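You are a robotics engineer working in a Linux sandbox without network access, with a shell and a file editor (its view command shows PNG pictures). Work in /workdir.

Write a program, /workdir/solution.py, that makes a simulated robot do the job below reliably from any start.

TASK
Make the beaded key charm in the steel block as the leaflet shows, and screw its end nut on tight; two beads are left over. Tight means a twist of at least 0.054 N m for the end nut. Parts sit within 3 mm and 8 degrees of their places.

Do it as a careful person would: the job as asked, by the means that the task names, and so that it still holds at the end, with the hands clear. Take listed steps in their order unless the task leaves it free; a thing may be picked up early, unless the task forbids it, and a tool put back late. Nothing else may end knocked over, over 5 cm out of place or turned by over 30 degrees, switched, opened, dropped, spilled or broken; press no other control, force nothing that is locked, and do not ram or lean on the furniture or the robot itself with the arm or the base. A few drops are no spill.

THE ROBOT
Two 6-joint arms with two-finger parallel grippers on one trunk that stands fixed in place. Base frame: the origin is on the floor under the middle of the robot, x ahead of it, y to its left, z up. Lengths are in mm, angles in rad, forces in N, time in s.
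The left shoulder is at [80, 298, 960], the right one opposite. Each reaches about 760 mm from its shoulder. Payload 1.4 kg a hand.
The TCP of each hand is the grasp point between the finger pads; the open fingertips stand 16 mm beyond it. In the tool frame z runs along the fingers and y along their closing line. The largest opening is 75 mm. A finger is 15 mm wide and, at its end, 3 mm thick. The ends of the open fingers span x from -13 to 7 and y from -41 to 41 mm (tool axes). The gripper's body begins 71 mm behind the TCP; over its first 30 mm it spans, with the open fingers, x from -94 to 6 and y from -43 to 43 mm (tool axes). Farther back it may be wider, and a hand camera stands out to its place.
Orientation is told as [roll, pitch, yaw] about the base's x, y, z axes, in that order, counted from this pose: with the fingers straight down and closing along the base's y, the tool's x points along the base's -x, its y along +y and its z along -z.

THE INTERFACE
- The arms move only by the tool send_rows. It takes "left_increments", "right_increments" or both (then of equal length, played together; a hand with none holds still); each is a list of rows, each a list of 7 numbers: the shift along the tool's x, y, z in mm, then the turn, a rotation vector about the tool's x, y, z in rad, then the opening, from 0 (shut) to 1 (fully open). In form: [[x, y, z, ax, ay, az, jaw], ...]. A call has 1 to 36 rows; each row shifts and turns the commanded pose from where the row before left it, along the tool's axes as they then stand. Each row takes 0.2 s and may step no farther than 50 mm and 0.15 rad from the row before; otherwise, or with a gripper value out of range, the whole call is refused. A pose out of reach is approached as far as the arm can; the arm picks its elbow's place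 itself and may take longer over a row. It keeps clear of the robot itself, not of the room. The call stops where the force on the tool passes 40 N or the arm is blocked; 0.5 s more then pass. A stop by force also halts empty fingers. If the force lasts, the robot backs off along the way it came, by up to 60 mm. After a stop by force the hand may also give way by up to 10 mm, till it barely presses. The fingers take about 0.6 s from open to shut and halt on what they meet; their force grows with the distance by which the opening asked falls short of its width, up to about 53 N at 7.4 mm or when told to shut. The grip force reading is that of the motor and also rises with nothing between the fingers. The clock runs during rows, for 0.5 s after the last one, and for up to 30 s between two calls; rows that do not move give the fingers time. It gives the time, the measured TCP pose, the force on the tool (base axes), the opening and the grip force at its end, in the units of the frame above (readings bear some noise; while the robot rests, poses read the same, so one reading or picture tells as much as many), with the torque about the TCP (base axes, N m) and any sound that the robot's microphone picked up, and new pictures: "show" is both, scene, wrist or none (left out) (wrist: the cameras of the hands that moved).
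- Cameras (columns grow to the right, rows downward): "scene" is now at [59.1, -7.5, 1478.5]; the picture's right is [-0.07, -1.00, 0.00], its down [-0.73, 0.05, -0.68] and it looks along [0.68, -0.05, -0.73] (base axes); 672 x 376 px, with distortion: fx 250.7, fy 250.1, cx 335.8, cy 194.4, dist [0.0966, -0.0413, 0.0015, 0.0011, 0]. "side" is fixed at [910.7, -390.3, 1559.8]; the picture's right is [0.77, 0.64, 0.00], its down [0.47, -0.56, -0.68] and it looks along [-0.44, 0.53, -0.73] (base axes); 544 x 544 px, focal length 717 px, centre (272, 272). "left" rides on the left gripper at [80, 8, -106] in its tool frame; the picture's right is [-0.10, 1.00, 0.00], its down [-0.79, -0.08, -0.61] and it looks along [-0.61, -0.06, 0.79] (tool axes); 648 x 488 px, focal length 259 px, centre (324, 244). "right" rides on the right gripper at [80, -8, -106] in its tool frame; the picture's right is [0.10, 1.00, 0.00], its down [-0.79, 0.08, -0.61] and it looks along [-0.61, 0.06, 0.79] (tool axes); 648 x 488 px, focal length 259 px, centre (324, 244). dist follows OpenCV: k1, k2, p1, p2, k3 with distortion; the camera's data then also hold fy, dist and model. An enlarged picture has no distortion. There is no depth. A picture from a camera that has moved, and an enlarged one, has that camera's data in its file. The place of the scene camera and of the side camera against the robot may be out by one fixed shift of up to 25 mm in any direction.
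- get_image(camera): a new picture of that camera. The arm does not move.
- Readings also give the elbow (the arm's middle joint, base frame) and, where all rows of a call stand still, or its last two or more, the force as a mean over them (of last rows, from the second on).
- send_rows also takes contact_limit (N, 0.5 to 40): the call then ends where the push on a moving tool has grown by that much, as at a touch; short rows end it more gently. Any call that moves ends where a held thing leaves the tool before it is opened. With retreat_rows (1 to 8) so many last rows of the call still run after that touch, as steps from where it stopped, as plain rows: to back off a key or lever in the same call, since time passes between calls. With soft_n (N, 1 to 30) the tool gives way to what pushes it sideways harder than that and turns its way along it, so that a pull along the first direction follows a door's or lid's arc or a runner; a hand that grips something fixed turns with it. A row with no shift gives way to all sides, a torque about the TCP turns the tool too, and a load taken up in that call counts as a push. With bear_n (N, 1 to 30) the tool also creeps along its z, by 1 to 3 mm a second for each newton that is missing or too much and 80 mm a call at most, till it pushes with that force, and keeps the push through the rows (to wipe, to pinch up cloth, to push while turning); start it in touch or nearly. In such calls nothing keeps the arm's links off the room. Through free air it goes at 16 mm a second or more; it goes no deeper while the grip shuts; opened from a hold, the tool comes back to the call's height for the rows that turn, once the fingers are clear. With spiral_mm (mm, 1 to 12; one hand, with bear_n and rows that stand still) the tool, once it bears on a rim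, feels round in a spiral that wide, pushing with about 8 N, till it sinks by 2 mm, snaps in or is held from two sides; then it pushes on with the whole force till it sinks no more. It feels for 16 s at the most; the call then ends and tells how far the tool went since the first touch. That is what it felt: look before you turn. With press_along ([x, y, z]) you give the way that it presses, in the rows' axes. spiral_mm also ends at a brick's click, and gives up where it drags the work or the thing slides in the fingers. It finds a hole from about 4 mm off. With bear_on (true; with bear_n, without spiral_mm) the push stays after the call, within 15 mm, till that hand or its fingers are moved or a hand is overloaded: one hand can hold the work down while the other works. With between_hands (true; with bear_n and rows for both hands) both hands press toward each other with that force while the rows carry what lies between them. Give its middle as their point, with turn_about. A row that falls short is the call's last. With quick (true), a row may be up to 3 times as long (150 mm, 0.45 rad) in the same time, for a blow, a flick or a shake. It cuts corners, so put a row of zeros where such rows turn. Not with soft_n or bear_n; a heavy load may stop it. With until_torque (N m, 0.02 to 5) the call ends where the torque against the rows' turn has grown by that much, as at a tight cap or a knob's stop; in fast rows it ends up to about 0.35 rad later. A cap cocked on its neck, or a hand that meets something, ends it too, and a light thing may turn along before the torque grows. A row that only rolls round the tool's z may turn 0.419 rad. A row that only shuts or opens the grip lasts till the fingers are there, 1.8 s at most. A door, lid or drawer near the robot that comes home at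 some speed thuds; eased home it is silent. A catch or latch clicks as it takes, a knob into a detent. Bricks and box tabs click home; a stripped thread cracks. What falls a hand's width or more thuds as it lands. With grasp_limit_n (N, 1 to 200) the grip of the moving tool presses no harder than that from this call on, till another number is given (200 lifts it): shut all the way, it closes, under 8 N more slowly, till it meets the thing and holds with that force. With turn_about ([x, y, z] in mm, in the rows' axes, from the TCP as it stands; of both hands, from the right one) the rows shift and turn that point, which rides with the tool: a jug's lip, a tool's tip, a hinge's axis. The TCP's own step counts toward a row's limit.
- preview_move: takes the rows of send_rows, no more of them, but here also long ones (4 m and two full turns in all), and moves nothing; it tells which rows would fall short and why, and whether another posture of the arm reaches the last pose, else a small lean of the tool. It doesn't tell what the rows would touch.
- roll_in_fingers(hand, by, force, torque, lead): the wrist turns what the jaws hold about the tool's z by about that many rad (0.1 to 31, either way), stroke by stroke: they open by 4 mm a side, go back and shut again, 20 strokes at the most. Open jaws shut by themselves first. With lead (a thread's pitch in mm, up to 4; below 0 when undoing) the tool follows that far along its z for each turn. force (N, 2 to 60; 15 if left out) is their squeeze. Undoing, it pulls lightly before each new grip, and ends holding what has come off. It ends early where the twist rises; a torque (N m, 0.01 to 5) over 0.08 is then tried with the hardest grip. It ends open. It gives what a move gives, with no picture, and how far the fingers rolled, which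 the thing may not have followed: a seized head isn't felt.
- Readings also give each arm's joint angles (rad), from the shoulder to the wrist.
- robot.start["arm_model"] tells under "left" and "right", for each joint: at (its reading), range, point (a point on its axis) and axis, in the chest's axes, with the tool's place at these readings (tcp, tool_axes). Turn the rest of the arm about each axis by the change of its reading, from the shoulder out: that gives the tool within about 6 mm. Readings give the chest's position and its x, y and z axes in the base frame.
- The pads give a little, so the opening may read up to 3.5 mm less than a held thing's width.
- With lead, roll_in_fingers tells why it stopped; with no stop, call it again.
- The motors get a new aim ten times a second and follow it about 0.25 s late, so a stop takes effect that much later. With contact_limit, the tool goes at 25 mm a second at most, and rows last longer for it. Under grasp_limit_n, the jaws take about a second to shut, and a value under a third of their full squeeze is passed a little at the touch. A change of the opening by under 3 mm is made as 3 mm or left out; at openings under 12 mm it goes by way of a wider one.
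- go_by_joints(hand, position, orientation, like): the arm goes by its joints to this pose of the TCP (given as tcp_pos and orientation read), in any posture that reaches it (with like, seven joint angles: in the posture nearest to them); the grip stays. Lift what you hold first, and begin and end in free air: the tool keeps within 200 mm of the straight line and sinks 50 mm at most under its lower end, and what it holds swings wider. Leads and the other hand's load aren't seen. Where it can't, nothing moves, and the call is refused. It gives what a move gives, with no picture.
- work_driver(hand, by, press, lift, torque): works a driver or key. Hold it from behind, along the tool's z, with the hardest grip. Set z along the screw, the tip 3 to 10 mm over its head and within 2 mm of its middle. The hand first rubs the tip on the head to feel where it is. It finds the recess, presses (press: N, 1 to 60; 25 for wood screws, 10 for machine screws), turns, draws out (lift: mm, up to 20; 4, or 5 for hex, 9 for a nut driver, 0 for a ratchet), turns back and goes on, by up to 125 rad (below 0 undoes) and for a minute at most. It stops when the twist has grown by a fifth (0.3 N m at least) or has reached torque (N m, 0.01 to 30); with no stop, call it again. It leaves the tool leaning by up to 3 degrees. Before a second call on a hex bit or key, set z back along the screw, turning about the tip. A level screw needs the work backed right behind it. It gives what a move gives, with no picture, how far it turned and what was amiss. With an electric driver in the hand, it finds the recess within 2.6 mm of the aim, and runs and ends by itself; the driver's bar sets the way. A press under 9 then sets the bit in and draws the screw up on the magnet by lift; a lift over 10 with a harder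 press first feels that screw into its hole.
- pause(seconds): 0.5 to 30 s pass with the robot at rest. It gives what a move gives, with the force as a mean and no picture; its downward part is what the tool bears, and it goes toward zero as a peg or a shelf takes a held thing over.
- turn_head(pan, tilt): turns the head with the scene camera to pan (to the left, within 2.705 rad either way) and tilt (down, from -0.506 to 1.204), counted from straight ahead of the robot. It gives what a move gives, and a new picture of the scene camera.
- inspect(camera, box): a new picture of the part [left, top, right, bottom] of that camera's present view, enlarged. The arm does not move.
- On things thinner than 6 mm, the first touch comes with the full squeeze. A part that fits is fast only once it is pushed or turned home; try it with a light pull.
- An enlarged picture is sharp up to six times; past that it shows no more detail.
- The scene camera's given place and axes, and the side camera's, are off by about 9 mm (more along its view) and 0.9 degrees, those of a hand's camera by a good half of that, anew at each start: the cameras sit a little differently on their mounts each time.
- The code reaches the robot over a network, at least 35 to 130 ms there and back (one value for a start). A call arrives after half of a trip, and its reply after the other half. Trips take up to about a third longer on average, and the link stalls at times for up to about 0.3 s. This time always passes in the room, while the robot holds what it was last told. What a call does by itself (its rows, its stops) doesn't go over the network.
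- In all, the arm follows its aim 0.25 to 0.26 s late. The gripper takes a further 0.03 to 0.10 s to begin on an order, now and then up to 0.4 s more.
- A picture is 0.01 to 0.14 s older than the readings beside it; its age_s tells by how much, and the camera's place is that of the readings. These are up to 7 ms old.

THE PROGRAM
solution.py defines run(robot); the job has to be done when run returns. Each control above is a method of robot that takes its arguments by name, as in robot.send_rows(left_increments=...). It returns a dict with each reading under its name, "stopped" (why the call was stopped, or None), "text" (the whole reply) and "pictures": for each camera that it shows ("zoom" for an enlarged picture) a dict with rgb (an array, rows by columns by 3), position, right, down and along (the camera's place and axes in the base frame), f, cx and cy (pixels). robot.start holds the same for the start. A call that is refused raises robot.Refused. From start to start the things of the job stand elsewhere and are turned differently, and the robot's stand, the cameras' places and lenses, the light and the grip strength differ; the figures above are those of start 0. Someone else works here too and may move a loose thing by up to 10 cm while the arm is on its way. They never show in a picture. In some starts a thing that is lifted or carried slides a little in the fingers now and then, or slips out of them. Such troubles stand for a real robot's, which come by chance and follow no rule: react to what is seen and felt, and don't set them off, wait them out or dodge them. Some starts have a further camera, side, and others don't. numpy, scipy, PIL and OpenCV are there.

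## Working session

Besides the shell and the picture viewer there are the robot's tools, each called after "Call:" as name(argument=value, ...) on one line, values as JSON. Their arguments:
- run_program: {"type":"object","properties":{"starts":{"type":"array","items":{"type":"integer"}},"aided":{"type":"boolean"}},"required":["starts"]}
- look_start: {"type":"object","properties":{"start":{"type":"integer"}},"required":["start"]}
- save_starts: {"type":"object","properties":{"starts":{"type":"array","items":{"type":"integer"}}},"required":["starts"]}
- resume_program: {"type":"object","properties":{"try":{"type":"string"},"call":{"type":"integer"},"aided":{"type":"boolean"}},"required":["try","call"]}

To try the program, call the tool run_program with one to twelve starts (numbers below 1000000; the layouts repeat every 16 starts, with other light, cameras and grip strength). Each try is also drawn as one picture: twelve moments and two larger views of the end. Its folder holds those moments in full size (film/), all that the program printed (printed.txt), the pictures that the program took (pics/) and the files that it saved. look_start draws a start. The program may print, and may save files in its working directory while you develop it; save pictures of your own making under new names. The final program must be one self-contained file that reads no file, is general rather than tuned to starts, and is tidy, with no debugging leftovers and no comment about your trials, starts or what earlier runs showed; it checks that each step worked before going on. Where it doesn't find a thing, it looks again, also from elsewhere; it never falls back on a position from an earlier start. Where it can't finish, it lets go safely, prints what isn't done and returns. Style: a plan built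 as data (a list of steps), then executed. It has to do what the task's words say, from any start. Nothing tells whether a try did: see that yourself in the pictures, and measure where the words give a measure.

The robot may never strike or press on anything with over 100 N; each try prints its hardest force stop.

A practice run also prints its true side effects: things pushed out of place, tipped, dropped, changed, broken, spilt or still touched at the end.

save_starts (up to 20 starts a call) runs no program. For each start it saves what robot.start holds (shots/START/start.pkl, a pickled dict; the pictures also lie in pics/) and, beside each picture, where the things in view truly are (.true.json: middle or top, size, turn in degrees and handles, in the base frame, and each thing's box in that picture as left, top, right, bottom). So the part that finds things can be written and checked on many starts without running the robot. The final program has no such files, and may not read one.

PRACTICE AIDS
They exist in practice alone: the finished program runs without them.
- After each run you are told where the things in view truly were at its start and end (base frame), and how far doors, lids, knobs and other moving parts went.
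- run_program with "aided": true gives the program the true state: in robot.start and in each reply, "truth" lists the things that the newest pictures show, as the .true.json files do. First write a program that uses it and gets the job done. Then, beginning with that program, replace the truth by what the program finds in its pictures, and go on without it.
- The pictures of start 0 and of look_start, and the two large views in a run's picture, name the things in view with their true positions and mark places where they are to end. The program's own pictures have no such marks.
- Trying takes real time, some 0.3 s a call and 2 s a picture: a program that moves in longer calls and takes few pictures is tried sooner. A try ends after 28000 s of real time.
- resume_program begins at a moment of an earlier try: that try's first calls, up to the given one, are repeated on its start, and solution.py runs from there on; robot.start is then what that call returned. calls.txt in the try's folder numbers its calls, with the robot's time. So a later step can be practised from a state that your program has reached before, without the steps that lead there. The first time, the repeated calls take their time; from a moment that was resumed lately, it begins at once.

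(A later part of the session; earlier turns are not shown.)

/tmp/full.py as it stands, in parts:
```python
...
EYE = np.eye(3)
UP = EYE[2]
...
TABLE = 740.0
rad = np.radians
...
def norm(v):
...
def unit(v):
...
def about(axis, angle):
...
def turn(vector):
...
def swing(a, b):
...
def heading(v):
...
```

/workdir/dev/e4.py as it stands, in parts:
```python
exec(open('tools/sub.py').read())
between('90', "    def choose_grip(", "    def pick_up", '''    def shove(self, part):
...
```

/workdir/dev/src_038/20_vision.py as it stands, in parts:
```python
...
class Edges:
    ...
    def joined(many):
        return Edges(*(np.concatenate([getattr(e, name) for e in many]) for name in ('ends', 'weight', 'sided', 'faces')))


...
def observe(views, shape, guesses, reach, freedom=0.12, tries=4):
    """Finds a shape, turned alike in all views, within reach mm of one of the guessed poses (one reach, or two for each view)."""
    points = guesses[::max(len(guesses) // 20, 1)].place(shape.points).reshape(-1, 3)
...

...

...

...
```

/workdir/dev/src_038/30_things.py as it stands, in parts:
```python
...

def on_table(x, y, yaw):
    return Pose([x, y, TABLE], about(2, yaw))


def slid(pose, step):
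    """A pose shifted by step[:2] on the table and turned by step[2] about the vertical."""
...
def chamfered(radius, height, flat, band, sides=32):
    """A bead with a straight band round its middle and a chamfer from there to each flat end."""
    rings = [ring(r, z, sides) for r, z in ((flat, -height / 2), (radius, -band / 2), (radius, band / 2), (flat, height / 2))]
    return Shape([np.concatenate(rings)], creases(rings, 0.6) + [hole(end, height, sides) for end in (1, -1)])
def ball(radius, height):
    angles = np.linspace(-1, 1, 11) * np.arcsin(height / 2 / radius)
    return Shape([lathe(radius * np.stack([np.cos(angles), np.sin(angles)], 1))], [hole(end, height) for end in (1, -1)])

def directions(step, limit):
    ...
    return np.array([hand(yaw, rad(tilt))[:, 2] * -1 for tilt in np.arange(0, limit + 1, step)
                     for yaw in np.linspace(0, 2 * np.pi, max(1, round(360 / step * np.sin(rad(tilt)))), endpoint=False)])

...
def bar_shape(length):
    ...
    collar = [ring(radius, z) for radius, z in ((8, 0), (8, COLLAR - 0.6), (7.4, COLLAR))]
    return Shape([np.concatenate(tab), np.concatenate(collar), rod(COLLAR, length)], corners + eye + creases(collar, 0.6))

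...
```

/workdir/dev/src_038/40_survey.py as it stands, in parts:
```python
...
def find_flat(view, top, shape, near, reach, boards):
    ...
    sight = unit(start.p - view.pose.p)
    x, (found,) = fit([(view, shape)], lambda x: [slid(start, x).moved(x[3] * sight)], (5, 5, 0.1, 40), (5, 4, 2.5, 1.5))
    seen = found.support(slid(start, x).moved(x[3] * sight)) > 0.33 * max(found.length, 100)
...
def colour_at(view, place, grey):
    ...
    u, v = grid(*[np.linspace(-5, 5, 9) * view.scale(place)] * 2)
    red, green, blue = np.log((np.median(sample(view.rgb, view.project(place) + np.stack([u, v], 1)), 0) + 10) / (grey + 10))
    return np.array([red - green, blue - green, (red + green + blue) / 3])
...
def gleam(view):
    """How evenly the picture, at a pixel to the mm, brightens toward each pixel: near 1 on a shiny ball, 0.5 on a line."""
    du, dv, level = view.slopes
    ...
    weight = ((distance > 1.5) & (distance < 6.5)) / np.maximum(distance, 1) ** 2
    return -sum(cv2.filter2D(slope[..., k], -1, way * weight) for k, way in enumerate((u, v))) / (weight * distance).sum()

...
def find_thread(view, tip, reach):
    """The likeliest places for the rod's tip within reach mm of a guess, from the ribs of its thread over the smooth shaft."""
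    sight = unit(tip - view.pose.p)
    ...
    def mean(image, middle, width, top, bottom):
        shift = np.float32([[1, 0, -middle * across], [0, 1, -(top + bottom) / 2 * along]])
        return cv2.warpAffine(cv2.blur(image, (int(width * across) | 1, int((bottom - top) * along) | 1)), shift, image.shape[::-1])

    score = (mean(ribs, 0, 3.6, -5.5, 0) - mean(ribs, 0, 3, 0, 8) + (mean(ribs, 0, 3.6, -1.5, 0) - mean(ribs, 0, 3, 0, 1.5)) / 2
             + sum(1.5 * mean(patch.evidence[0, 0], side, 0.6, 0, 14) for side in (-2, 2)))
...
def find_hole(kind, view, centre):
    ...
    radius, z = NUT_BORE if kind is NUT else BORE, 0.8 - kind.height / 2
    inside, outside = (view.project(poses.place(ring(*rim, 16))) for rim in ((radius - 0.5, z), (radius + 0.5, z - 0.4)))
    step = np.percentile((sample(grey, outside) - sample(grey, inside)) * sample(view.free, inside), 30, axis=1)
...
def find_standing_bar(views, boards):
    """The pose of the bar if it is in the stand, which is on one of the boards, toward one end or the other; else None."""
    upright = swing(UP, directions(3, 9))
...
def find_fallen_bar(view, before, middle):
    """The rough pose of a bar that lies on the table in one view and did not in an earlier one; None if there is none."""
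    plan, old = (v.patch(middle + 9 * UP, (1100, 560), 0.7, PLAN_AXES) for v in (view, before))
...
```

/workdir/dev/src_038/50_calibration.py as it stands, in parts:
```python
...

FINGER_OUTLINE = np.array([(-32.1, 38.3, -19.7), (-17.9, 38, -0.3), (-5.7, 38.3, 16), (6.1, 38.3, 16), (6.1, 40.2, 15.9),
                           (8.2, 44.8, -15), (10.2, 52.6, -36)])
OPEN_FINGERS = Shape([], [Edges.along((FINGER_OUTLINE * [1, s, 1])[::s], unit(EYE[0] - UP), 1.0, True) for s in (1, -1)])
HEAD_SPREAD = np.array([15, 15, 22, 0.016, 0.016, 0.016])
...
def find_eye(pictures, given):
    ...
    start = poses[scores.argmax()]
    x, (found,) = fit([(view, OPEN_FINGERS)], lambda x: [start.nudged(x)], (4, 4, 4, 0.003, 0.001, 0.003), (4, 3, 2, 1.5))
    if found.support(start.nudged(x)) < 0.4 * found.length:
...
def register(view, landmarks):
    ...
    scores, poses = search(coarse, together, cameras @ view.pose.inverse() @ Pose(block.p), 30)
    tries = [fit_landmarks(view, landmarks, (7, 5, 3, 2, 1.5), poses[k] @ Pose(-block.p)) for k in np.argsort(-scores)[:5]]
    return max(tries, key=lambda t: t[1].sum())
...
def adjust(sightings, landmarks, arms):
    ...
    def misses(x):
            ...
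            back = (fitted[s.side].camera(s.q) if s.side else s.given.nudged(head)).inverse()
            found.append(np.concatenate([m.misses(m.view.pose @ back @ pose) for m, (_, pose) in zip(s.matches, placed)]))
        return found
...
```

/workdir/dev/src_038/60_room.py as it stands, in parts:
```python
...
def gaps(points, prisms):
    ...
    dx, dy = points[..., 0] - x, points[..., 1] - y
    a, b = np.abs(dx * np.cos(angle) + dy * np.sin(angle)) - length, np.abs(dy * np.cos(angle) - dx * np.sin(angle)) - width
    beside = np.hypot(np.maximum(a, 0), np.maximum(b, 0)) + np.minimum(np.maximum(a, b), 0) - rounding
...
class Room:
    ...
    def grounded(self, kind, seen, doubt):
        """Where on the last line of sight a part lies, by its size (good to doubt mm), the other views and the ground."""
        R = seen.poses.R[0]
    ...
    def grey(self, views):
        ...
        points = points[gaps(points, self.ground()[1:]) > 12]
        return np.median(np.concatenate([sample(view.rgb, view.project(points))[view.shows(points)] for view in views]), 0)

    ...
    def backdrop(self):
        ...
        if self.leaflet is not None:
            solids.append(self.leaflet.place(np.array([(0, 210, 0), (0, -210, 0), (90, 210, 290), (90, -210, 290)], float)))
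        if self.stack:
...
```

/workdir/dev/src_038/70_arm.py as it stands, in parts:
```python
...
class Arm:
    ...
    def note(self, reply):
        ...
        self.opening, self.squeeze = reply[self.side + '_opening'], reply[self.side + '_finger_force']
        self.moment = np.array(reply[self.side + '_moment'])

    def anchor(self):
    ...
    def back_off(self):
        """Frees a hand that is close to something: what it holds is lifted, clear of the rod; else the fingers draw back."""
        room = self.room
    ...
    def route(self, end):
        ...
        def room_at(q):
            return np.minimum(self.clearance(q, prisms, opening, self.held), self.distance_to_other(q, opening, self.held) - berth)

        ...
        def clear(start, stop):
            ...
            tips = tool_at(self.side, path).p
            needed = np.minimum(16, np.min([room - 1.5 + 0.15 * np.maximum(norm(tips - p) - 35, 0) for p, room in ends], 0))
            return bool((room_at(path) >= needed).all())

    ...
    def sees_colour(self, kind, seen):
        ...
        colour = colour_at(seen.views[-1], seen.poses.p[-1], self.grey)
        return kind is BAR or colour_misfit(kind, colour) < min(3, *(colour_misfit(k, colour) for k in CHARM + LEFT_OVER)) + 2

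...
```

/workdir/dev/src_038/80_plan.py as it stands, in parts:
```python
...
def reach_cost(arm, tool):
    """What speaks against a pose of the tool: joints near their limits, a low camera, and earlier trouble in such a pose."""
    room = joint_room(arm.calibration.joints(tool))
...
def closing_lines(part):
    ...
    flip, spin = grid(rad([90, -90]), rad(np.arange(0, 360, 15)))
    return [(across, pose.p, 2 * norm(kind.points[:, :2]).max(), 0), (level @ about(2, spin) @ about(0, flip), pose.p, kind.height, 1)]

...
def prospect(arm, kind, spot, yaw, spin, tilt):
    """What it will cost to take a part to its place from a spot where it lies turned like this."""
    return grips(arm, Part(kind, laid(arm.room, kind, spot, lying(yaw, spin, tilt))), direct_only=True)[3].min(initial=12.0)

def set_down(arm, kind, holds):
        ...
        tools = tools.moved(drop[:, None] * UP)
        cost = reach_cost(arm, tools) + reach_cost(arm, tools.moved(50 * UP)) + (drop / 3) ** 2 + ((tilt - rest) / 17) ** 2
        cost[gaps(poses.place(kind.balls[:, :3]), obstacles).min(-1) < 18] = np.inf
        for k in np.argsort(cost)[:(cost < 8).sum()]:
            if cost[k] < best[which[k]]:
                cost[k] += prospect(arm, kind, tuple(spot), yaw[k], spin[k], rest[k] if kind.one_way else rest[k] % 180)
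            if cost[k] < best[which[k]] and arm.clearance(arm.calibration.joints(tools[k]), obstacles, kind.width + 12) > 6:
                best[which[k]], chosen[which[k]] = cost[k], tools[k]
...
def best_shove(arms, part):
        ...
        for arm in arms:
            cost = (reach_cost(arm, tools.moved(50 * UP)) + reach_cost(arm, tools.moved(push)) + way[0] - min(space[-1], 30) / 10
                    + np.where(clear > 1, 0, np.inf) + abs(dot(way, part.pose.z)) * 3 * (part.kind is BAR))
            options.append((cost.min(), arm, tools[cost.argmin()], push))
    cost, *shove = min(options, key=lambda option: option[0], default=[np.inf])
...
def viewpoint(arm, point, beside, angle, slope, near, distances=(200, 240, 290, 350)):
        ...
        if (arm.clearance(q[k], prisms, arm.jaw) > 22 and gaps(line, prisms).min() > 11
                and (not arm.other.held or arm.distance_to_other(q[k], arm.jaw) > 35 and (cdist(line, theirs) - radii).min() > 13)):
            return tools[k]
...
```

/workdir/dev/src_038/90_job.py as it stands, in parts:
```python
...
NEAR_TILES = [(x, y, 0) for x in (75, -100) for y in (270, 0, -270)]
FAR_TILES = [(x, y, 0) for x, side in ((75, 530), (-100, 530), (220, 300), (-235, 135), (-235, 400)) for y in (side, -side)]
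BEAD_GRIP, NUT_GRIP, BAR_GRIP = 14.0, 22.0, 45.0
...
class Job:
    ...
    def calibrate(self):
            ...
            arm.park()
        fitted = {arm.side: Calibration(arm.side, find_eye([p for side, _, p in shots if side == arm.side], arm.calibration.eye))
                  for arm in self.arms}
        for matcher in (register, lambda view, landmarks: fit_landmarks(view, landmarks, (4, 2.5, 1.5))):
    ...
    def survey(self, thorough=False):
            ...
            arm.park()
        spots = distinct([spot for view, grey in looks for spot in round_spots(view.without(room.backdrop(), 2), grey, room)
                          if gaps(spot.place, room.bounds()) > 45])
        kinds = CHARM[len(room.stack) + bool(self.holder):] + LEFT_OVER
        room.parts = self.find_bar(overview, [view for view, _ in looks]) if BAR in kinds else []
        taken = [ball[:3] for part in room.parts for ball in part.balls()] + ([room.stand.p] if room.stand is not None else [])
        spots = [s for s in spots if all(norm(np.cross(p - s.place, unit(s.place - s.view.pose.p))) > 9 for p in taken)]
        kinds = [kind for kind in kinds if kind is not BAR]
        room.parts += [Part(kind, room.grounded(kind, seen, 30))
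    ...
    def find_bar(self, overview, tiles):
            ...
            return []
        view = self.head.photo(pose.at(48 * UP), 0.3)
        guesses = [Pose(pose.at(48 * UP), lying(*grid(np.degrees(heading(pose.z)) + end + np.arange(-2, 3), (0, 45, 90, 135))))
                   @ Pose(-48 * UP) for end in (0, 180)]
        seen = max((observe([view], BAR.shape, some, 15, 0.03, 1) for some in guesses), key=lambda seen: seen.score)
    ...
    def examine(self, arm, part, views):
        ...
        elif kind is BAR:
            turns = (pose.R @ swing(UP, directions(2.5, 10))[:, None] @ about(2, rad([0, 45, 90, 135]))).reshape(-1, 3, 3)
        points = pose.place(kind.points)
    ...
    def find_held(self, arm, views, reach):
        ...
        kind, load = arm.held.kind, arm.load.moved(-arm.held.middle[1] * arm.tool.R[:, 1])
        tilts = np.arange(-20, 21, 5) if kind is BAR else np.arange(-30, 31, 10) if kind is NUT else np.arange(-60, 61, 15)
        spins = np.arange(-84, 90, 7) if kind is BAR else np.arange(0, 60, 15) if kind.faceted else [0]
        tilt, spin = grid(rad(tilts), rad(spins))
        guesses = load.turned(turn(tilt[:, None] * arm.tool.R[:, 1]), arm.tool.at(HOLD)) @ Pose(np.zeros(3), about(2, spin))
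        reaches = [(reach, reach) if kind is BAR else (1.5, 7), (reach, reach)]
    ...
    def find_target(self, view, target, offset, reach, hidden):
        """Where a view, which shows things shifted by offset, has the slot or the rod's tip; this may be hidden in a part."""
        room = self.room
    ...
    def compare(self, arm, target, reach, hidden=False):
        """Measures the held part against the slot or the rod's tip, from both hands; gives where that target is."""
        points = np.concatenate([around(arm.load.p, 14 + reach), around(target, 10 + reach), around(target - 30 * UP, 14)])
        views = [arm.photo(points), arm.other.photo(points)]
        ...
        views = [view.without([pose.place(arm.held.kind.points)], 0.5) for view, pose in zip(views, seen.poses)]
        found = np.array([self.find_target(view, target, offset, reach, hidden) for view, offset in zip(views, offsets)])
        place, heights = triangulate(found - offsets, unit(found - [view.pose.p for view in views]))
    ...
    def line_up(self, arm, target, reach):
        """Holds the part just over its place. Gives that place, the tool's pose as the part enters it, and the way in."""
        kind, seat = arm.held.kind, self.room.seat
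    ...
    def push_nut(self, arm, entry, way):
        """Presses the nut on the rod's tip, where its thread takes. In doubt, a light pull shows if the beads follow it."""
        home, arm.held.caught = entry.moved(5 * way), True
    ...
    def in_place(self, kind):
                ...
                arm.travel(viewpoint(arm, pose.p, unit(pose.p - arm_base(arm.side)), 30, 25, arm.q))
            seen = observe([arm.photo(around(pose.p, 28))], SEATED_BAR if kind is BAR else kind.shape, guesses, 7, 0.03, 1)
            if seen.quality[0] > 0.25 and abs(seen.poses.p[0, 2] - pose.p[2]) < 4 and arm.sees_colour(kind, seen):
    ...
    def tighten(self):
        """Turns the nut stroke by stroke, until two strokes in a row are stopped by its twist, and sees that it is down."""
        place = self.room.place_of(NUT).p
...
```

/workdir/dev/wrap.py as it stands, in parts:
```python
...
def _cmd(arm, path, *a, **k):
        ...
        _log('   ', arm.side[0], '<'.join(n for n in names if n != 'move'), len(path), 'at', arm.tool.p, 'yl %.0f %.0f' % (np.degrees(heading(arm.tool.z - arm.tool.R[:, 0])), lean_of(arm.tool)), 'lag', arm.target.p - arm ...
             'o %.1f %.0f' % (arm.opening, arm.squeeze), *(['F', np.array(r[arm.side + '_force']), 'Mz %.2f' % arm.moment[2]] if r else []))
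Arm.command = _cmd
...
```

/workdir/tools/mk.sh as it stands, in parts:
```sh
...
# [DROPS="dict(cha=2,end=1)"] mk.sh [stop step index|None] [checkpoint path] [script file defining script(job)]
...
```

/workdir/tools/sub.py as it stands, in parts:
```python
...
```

```bash
cd /workdir && cat src/*.py > /tmp/before.py && python - <<'E'
exec(open('tools/sub.py').read())
def wrap(f, before, after, indent):
    sub(f, before + ' ' + after, before + '\n' + ' ' * indent + after)
wrap('20', "getattr(e, name) for e in many])", "for name in ('ends'", 23)
sub('20', '"""Finds a shape, turned alike in all views, within reach mm of one of the guessed poses (one reach, or two for each view)."""',
    '"""Finds a shape, turned alike in all views, within reach mm of one of the guessed poses.\n\n    reach is one number, or for each view so far across and so far down.\n    """')
wrap('30', "rings = [ring(r, z, sides)", "for r, z in ((flat", 13)
wrap('30', "np.sin(angles)], 1))],", "[hole(end, height) for end", 17)
wrap('30', "max(1, round(360 / step * np.sin(rad(tilt)))),", "endpoint=False)", 44)
wrap('30', "rod(COLLAR, length)],", "corners + eye", 17)
wrap('40', "lambda x: [slid(start, x).moved(x[3] * sight)],", "(5, 5, 0.1, 40)", 22)
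sub('40', "    red, green, blue = np.log((np.median(sample(view.rgb, view.project(place) + np.stack([u, v], 1)), 0) + 10) / (grey + 10))",
    "    rgb = np.median(sample(view.rgb, view.project(place) + np.stack([u, v], 1)), 0)\n    red, green, blue = np.log((rgb + 10) / (grey + 10))")
sub('40', "How evenly the picture, at a pixel to the mm, brightens toward each pixel: near 1 on a shiny ball, 0.5 on a line.",
    "How evenly a picture of a pixel to the mm brightens toward each pixel: 1 on a shiny ball, 0.5 on a line.")
sub('40', "    return -sum(cv2.filter2D(slope[..., k], -1, way * weight) for k, way in enumerate((u, v))) / (weight * distance).sum()",
    "    outward = sum(cv2.filter2D(slope[..., k], -1, way * weight) for k, way in enumerate((u, v)))\n    return -outward / (weight * distance).sum()")
sub('40', "The likeliest places for the rod's tip within reach mm of a guess, from the ribs of its thread over the smooth shaft.",
    "The likeliest places for the rod's tip within reach mm of a guess: a ribbed thread over a smooth shaft.")
sub('40', "        return cv2.warpAffine(cv2.blur(image, (int(width * across) | 1, int((bottom - top) * along) | 1)), shift, image.shape[::-1])",
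    "        blurred = cv2.blur(image, (int(width * across) | 1, int((bottom - top) * along) | 1))\n        return cv2.warpAffine(blurred, shift, image.shape[::-1])")
wrap('40', "mean(ribs, 0, 3, 0, 8)", "+ (mean(ribs, 0, 3.6, -1.5", 13)
wrap('40', "(view.project(poses.place(ring(*rim, 16)))", "for rim in", 23)
sub('40', "The pose of the bar if it is in the stand, which is on one of the boards, toward one end or the other; else None.",
    "The pose of the bar if it is in its stand, toward either end of one of the boards; else None.")
sub('40', "The rough pose of a bar that lies on the table in one view and did not in an earlier one; None if there is none.",
    "The rough pose of a bar that lies on the table in this view but not in an earlier one; else None.")
sub('50', "(6.1, 38.3, 16), (6.1, 40.2, 15.9),\n                           (8.2,", "(6.1, 38.3, 16),\n                           (6.1, 40.2, 15.9), (8.2,")
wrap('50', "unit(EYE[0] - UP), 1.0, True)", "for s in (1, -1)", 26)
wrap('50', "lambda x: [start.nudged(x)],", "(4, 4, 4,", 22)
wrap('50', "poses[k] @ Pose(-block.p))", "for k in np.argsort", 13)
wrap('50', "m.misses(m.view.pose @ back @ pose)", "for m, (_, pose)", 41)
sub('60', "    a, b = np.abs(dx * np.cos(angle) + dy * np.sin(angle)) - length, np.abs(dy * np.cos(angle) - dx * np.sin(angle)) - width",
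    "    a = np.abs(dx * np.cos(angle) + dy * np.sin(angle)) - length\n    b = np.abs(dy * np.cos(angle) - dx * np.sin(angle)) - width")
sub('60', "Where on the last line of sight a part lies, by its size (good to doubt mm), the other views and the ground.",
    "Where on the last line of sight a part lies: by its size (good to doubt mm), other views and the ground.")
sub('60', "        return np.median(np.concatenate([sample(view.rgb, view.project(points))[view.shows(points)] for view in views]), 0)",
    "        colours = [sample(view.rgb, view.project(points))[view.shows(points)] for view in views]\n        return np.median(np.concatenate(colours), 0)")
sub('60', "            solids.append(self.leaflet.place(np.array([(0, 210, 0), (0, -210, 0), (90, 210, 290), (90, -210, 290)], float)))",
    "            corners = np.array([(0, 210, 0), (0, -210, 0), (90, 210, 290), (90, -210, 290)], float)\n            solids.append(self.leaflet.place(corners))")
sub('70', "Frees a hand that is close to something: what it holds is lifted, clear of the rod; else the fingers draw back.",
    "Frees a hand that is close to something: it lifts what it holds, clear of the rod, or else draws back.")
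wrap('70', "self.clearance(q, prisms, opening, self.held),", "self.distance_to_other(q, opening, self.held) - berth", 30)
sub('70', "            needed = np.minimum(16, np.min([room - 1.5 + 0.15 * np.maximum(norm(tips - p) - 35, 0) for p, room in ends], 0))\n            return bool((room_at(path) >= needed).all())",
    "            needed = np.min([room - 1.5 + 0.15 * np.maximum(norm(tips - p) - 35, 0) for p, room in ends], 0)\n            return bool((room_at(path) >= np.minimum(needed, 16)).all())")
sub('70', "        return kind is BAR or colour_misfit(kind, colour) < min(3, *(colour_misfit(k, colour) for k in CHARM + LEFT_OVER)) + 2",
    "        least = min(colour_misfit(other, colour) for other in CHARM + LEFT_OVER)\n        return kind is BAR or colour_misfit(kind, colour) < min(least, 3) + 2")
sub('70', "        self.moment = np.array(reply[self.side + '_moment'])\n", "")
sub('30', "def on_table(x, y, yaw):\n    return Pose([x, y, TABLE], about(2, yaw))\n\n\n", "")
sub('80', "What speaks against a pose of the tool: joints near their limits, a low camera, and earlier trouble in such a pose.",
    "What speaks against a pose of the tool: joints near their limits, a low camera, and trouble in such a pose.")
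wrap('80', "2 * norm(kind.points[:, :2]).max(), 0),", "(level @ about(2, spin)", 12)
sub('80', "    return grips(arm, Part(kind, laid(arm.room, kind, spot, lying(yaw, spin, tilt))), direct_only=True)[3].min(initial=12.0)",
    "    part = Part(kind, laid(arm.room, kind, spot, lying(yaw, spin, tilt)))\n    return grips(arm, part, direct_only=True)[3].min(initial=12.0)")
sub('80', "        cost = reach_cost(arm, tools) + reach_cost(arm, tools.moved(50 * UP)) + (drop / 3) ** 2 + ((tilt - rest) / 17) ** 2",
    "        cost = (reach_cost(arm, tools) + reach_cost(arm, tools.moved(50 * UP))\n                + (drop / 3) ** 2 + ((tilt - rest) / 17) ** 2)")
sub('80', "            if cost[k] < best[which[k]] and arm.clearance(arm.calibration.joints(tools[k]), obstacles, kind.width + 12) > 6:",
    "            if (cost[k] < best[which[k]]\n                    and arm.clearance(arm.calibration.joints(tools[k]), obstacles, kind.width + 12) > 6):")
sub('80', """reach_cost(arm, tools.moved(push)) + way[0] - min(space[-1], 30) / 10
                    + np.where(clear > 1, 0, np.inf) + abs(""", """reach_cost(arm, tools.moved(push))
                    + way[0] - min(space[-1], 30) / 10 + np.where(clear > 1, 0, np.inf)
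                    + abs(""")
wrap('80', "arm.distance_to_other(q[k], arm.jaw) > 35", "and (cdist(line", 21)
wrap('90', "(-235, 135), (-235, 400))", "for y in (side", 13)
sub('90', "Calibration(arm.side, find_eye([p for side, _, p in shots if side == arm.side], arm.calibration.eye))\n                  for arm in self.arms}",
    "Calibration(arm.side, find_eye([p for side, _, p in shots if side == arm.side],\n                                                           arm.calibration.eye)) for arm in self.arms}")
sub('90', "spots = distinct([spot for view, grey in looks for spot in round_spots(view.without(room.backdrop(), 2), grey, room)",
    "spots = distinct([spot for view, grey in looks\n                          for spot in round_spots(view.without(room.backdrop(), 2), grey, room)")
sub('90', "        taken = [ball[:3] for part in room.parts for ball in part.balls()] + ([room.stand.p] if room.stand is not None else [])",
    "        taken = [ball[:3] for part in room.parts for ball in part.balls()]\n        if room.stand is not None:\n            taken.append(room.stand.p)")
sub('90', """        guesses = [Pose(pose.at(48 * UP), lying(*grid(np.degrees(heading(pose.z)) + end + np.arange(-2, 3), (0, 45, 90, 135))))
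                   @ Pose(-48 * UP) for end in (0, 180)]""", """        yaws, spins = np.degrees(heading(pose.z)) + np.arange(-2, 3), (0, 45, 90, 135)
        guesses = [Pose(pose.at(BAR.middle), lying(*grid(yaws + end, spins))) @ Pose(-BAR.middle) for end in (0, 180)]""")
sub('90', "self.head.photo(pose.at(48 * UP), 0.3)", "self.head.photo(pose.at(BAR.middle), 0.3)")
sub('90', "            turns = (pose.R @ swing(UP, directions(2.5, 10))[:, None] @ about(2, rad([0, 45, 90, 135]))).reshape(-1, 3, 3)",
    "            spins = about(2, rad([0, 45, 90, 135]))\n            turns = (pose.R @ swing(UP, directions(2.5, 10))[:, None] @ spins).reshape(-1, 3, 3)")
sub('90', "        tilts = np.arange(-20, 21, 5) if kind is BAR else np.arange(-30, 31, 10) if kind is NUT else np.arange(-60, 61, 15)",
    "        tilts = {BAR: np.arange(-20, 21, 5), NUT: np.arange(-30, 31, 10)}.get(kind, np.arange(-60, 61, 15))")
sub('90', "        guesses = load.turned(turn(tilt[:, None] * arm.tool.R[:, 1]), arm.tool.at(HOLD)) @ Pose(np.zeros(3), about(2, spin))",
    "        tilted = load.turned(turn(tilt[:, None] * arm.tool.R[:, 1]), arm.tool.at(HOLD))\n        guesses = tilted @ Pose(np.zeros(3), about(2, spin))")
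sub('90', "Where a view, which shows things shifted by offset, has the slot or the rod's tip; this may be hidden in a part.",
    "Where a view that shows things shifted by offset has the slot or the rod's tip, which a part may hide.")
wrap('90', "around(target, 10 + reach),", "around(target - 30 * UP", 33)
wrap('90', "self.find_target(view, target, offset, reach, hidden)", "for view, offset", 26)
sub('90', "Holds the part just over its place. Gives that place, the tool's pose as the part enters it, and the way in.",
    "Holds the part just over its place. Gives that place, the tool's pose as the part enters, and the way in.")
sub('90', "Presses the nut on the rod's tip, where its thread takes. In doubt, a light pull shows if the beads follow it.",
    "Presses the nut on the rod's tip, where its thread takes. In doubt, a light pull shows whether it has.")
sub('90', "            seen = observe([arm.photo(around(pose.p, 28))], SEATED_BAR if kind is BAR else kind.shape, guesses, 7, 0.03, 1)",
    "            view = arm.photo(around(pose.p, 28))\n            seen = observe([view], SEATED_BAR if kind is BAR else kind.shape, guesses, 7, 0.03, 1)")
sub('90', "Turns the nut stroke by stroke, until two strokes in a row are stopped by its twist, and sees that it is down.",
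    "Turns the nut stroke by stroke until its twist stops two strokes in a row, and sees that it is down.")
sub('dev/wrap.py', "arm.moment[2]", "r[arm.side + '_moment'][2]")
E
awk 'length>120 {print FILENAME": "FNR": "length": "$0}' src/*.py
cat src/*.py > /tmp/after.py; python - <<'E'
import ast,difflib
def u(p):
    t=ast.parse(open(p).read())
    for n in ast.walk(t):
        if isinstance(n,(ast.FunctionDef,ast.ClassDef)) and ast.get_docstring(n): n.body=n.body[1:] or [ast.Pass()]
    return ast.unparse(t).split('\n')
for l in difflib.unified_diff(u('/tmp/before.py'),u('/tmp/after.py'),n=0,lineterm=''):
    if not l.startswith('@@'): print(l[:200])
E
```

```text
--- 
+++ 
-def on_table(x, y, yaw):
-    return Pose([x, y, TABLE], about(2, yaw))
-
-    red, green, blue = np.log((np.median(sample(view.rgb, view.project(place) + np.stack([u, v], 1)), 0) + 10) / (grey + 10))
+    rgb = np.median(sample(view.rgb, view.project(place) + np.stack([u, v], 1)), 0)
+    red, green, blue = np.log((rgb + 10) / (grey + 10))
-    return -sum((cv2.filter2D(slope[..., k], -1, way * weight) for k, way in enumerate((u, v)))) / (weight * distance).sum()
+    outward = sum((cv2.filter2D(slope[..., k], -1, way * weight) for k, way in enumerate((u, v))))
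+    return -outward / (weight * distance).sum()
-        return cv2.warpAffine(cv2.blur(image, (int(width * across) | 1, int((bottom - top) * along) | 1)), shift, image.shape[::-1])
+        blurred = cv2.blur(image, (int(width * across) | 1, int((bottom - top) * along) | 1))
+        return cv2.warpAffine(blurred, shift, image.shape[::-1])
-    a, b = (np.abs(dx * np.cos(angle) + dy * np.sin(angle)) - length, np.abs(dy * np.cos(angle) - dx * np.sin(angle)) - width)
+    a = np.abs(dx * np.cos(angle) + dy * np.sin(angle)) - length
+    b = np.abs(dy * np.cos(angle) - dx * np.sin(angle)) - width
-        return np.median(np.concatenate([sample(view.rgb, view.project(points))[view.shows(points)] for view in views]), 0)
+        colours = [sample(view.rgb, view.project(points))[view.shows(points)] for view in views]
+        return np.median(np.concatenate(colours), 0)
-            solids.append(self.leaflet.place(np.array([(0, 210, 0), (0, -210, 0), (90, 210, 290), (90, -210, 290)], float)))
+            corners = np.array([(0, 210, 0), (0, -210, 0), (90, 210, 290), (90, -210, 290)], float)
+            solids.append(self.leaflet.place(corners))
-        self.moment = np.array(reply[self.side + '_moment'])
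-            needed = np.minimum(16, np.min([room - 1.5 + 0.15 * np.maximum(norm(tips - p) - 35, 0) for p, room in ends], 0))
-            return bool((room_at(path) >= needed).all())
+            needed = np.min([room - 1.5 + 0.15 * np.maximum(norm(tips - p) - 35, 0) for p, room in ends], 0)
+            return bool((room_at(path) >= np.minimum(needed, 16)).all())
-        return kind is BAR or colour_misfit(kind, colour) < min(3, *(colour_misfit(k, colour) for k in CHARM + LEFT_OVER)) + 2
+        least = min((colour_misfit(other, colour) for other in CHARM + LEFT_OVER))
+        return kind is BAR or colour_misfit(kind, colour) < min(least, 3) + 2
-    return grips(arm, Part(kind, laid(arm.room, kind, spot, lying(yaw, spin, tilt))), direct_only=True)[3].min(initial=12.0)
+    part = Part(kind, laid(arm.room, kind, spot, lying(yaw, spin, tilt)))
+    return grips(arm, part, direct_only=True)[3].min(initial=12.0)
-        taken = [ball[:3] for part in room.parts for ball in part.balls()] + ([room.stand.p] if room.stand is not None else [])
+        taken = [ball[:3] for part in room.parts for ball in part.balls()]
+        if room.stand is not None:
+            taken.append(room.stand.p)
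-        view = self.head.photo(pose.at(48 * UP), 0.3)
-        guesses = [Pose(pose.at(48 * UP), lying(*grid(np.degrees(heading(pose.z)) + end + np.arange(-2, 3), (0, 45, 90, 135)))) @ Pose(-48 * UP) for end in (0, 180)]
+        view = self.head.photo(pose.at(BAR.middle), 0.3)
+        yaws, spins = (np.degrees(heading(pose.z)) + np.arange(-2, 3), (0, 45, 90, 135))
+        guesses = [Pose(pose.at(BAR.middle), lying(*grid(yaws + end, spins))) @ Pose(-BAR.middle) for end in (0, 180)]
-            turns = (pose.R @ swing(UP, directions(2.5, 10))[:, None] @ about(2, rad([0, 45, 90, 135]))).reshape(-1, 3, 3)
+            spins = about(2, rad([0, 45, 90, 135]))
+            turns = (pose.R @ swing(UP, directions(2.5, 10))[:, None] @ spins).reshape(-1, 3, 3)
-        tilts = np.arange(-20, 21, 5) if kind is BAR else np.arange(-30, 31, 10) if kind is NUT else np.arange(-60, 61, 15)
+        tilts = {BAR: np.arange(-20, 21, 5), NUT: np.arange(-30, 31, 10)}.get(kind, np.arange(-60, 61, 15))
-        guesses = load.turned(turn(tilt[:, None] * arm.tool.R[:, 1]), arm.tool.at(HOLD)) @ Pose(np.zeros(3), about(2, spin))
+        tilted = load.turned(turn(tilt[:, None] * arm.tool.R[:, 1]), arm.tool.at(HOLD))
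+        guesses = tilted @ Pose(np.zeros(3), about(2, spin))
-            seen = observe([arm.photo(around(pose.p, 28))], SEATED_BAR if kind is BAR else kind.shape, guesses, 7, 0.03, 1)
+            view = arm.photo(around(pose.p, 28))
+            seen = observe([view], SEATED_BAR if kind is BAR else kind.shape, guesses, 7, 0.03, 1)
```

```bash
cd /workdir && cat src/*.py > solution.py && python -c "import ast;ast.parse(open('solution.py').read())" && python -c "
import importlib.util as u
s=u.spec_from_file_location('s','solution.py');m=u.module_from_spec(s);s.loader.exec_module(m);print([x.name for x in m.PLAN])" && mkdir -p dev/src_039 && cp src/*.py dev/src_039/
```

```text
['measure the robot against the block and the boards', 'find the parts', 'stand the bar in the block', 'thread the brass spacer bead', 'thread the round birch bead', 'thread the teal faceted bead', 'thread the white disc bead', 'thread the round red bead', 'thread the walnut barrel bead', 'thread the brass spacer bead', 'start the end nut', 'screw the end nut tight', 'take the hands away']
```

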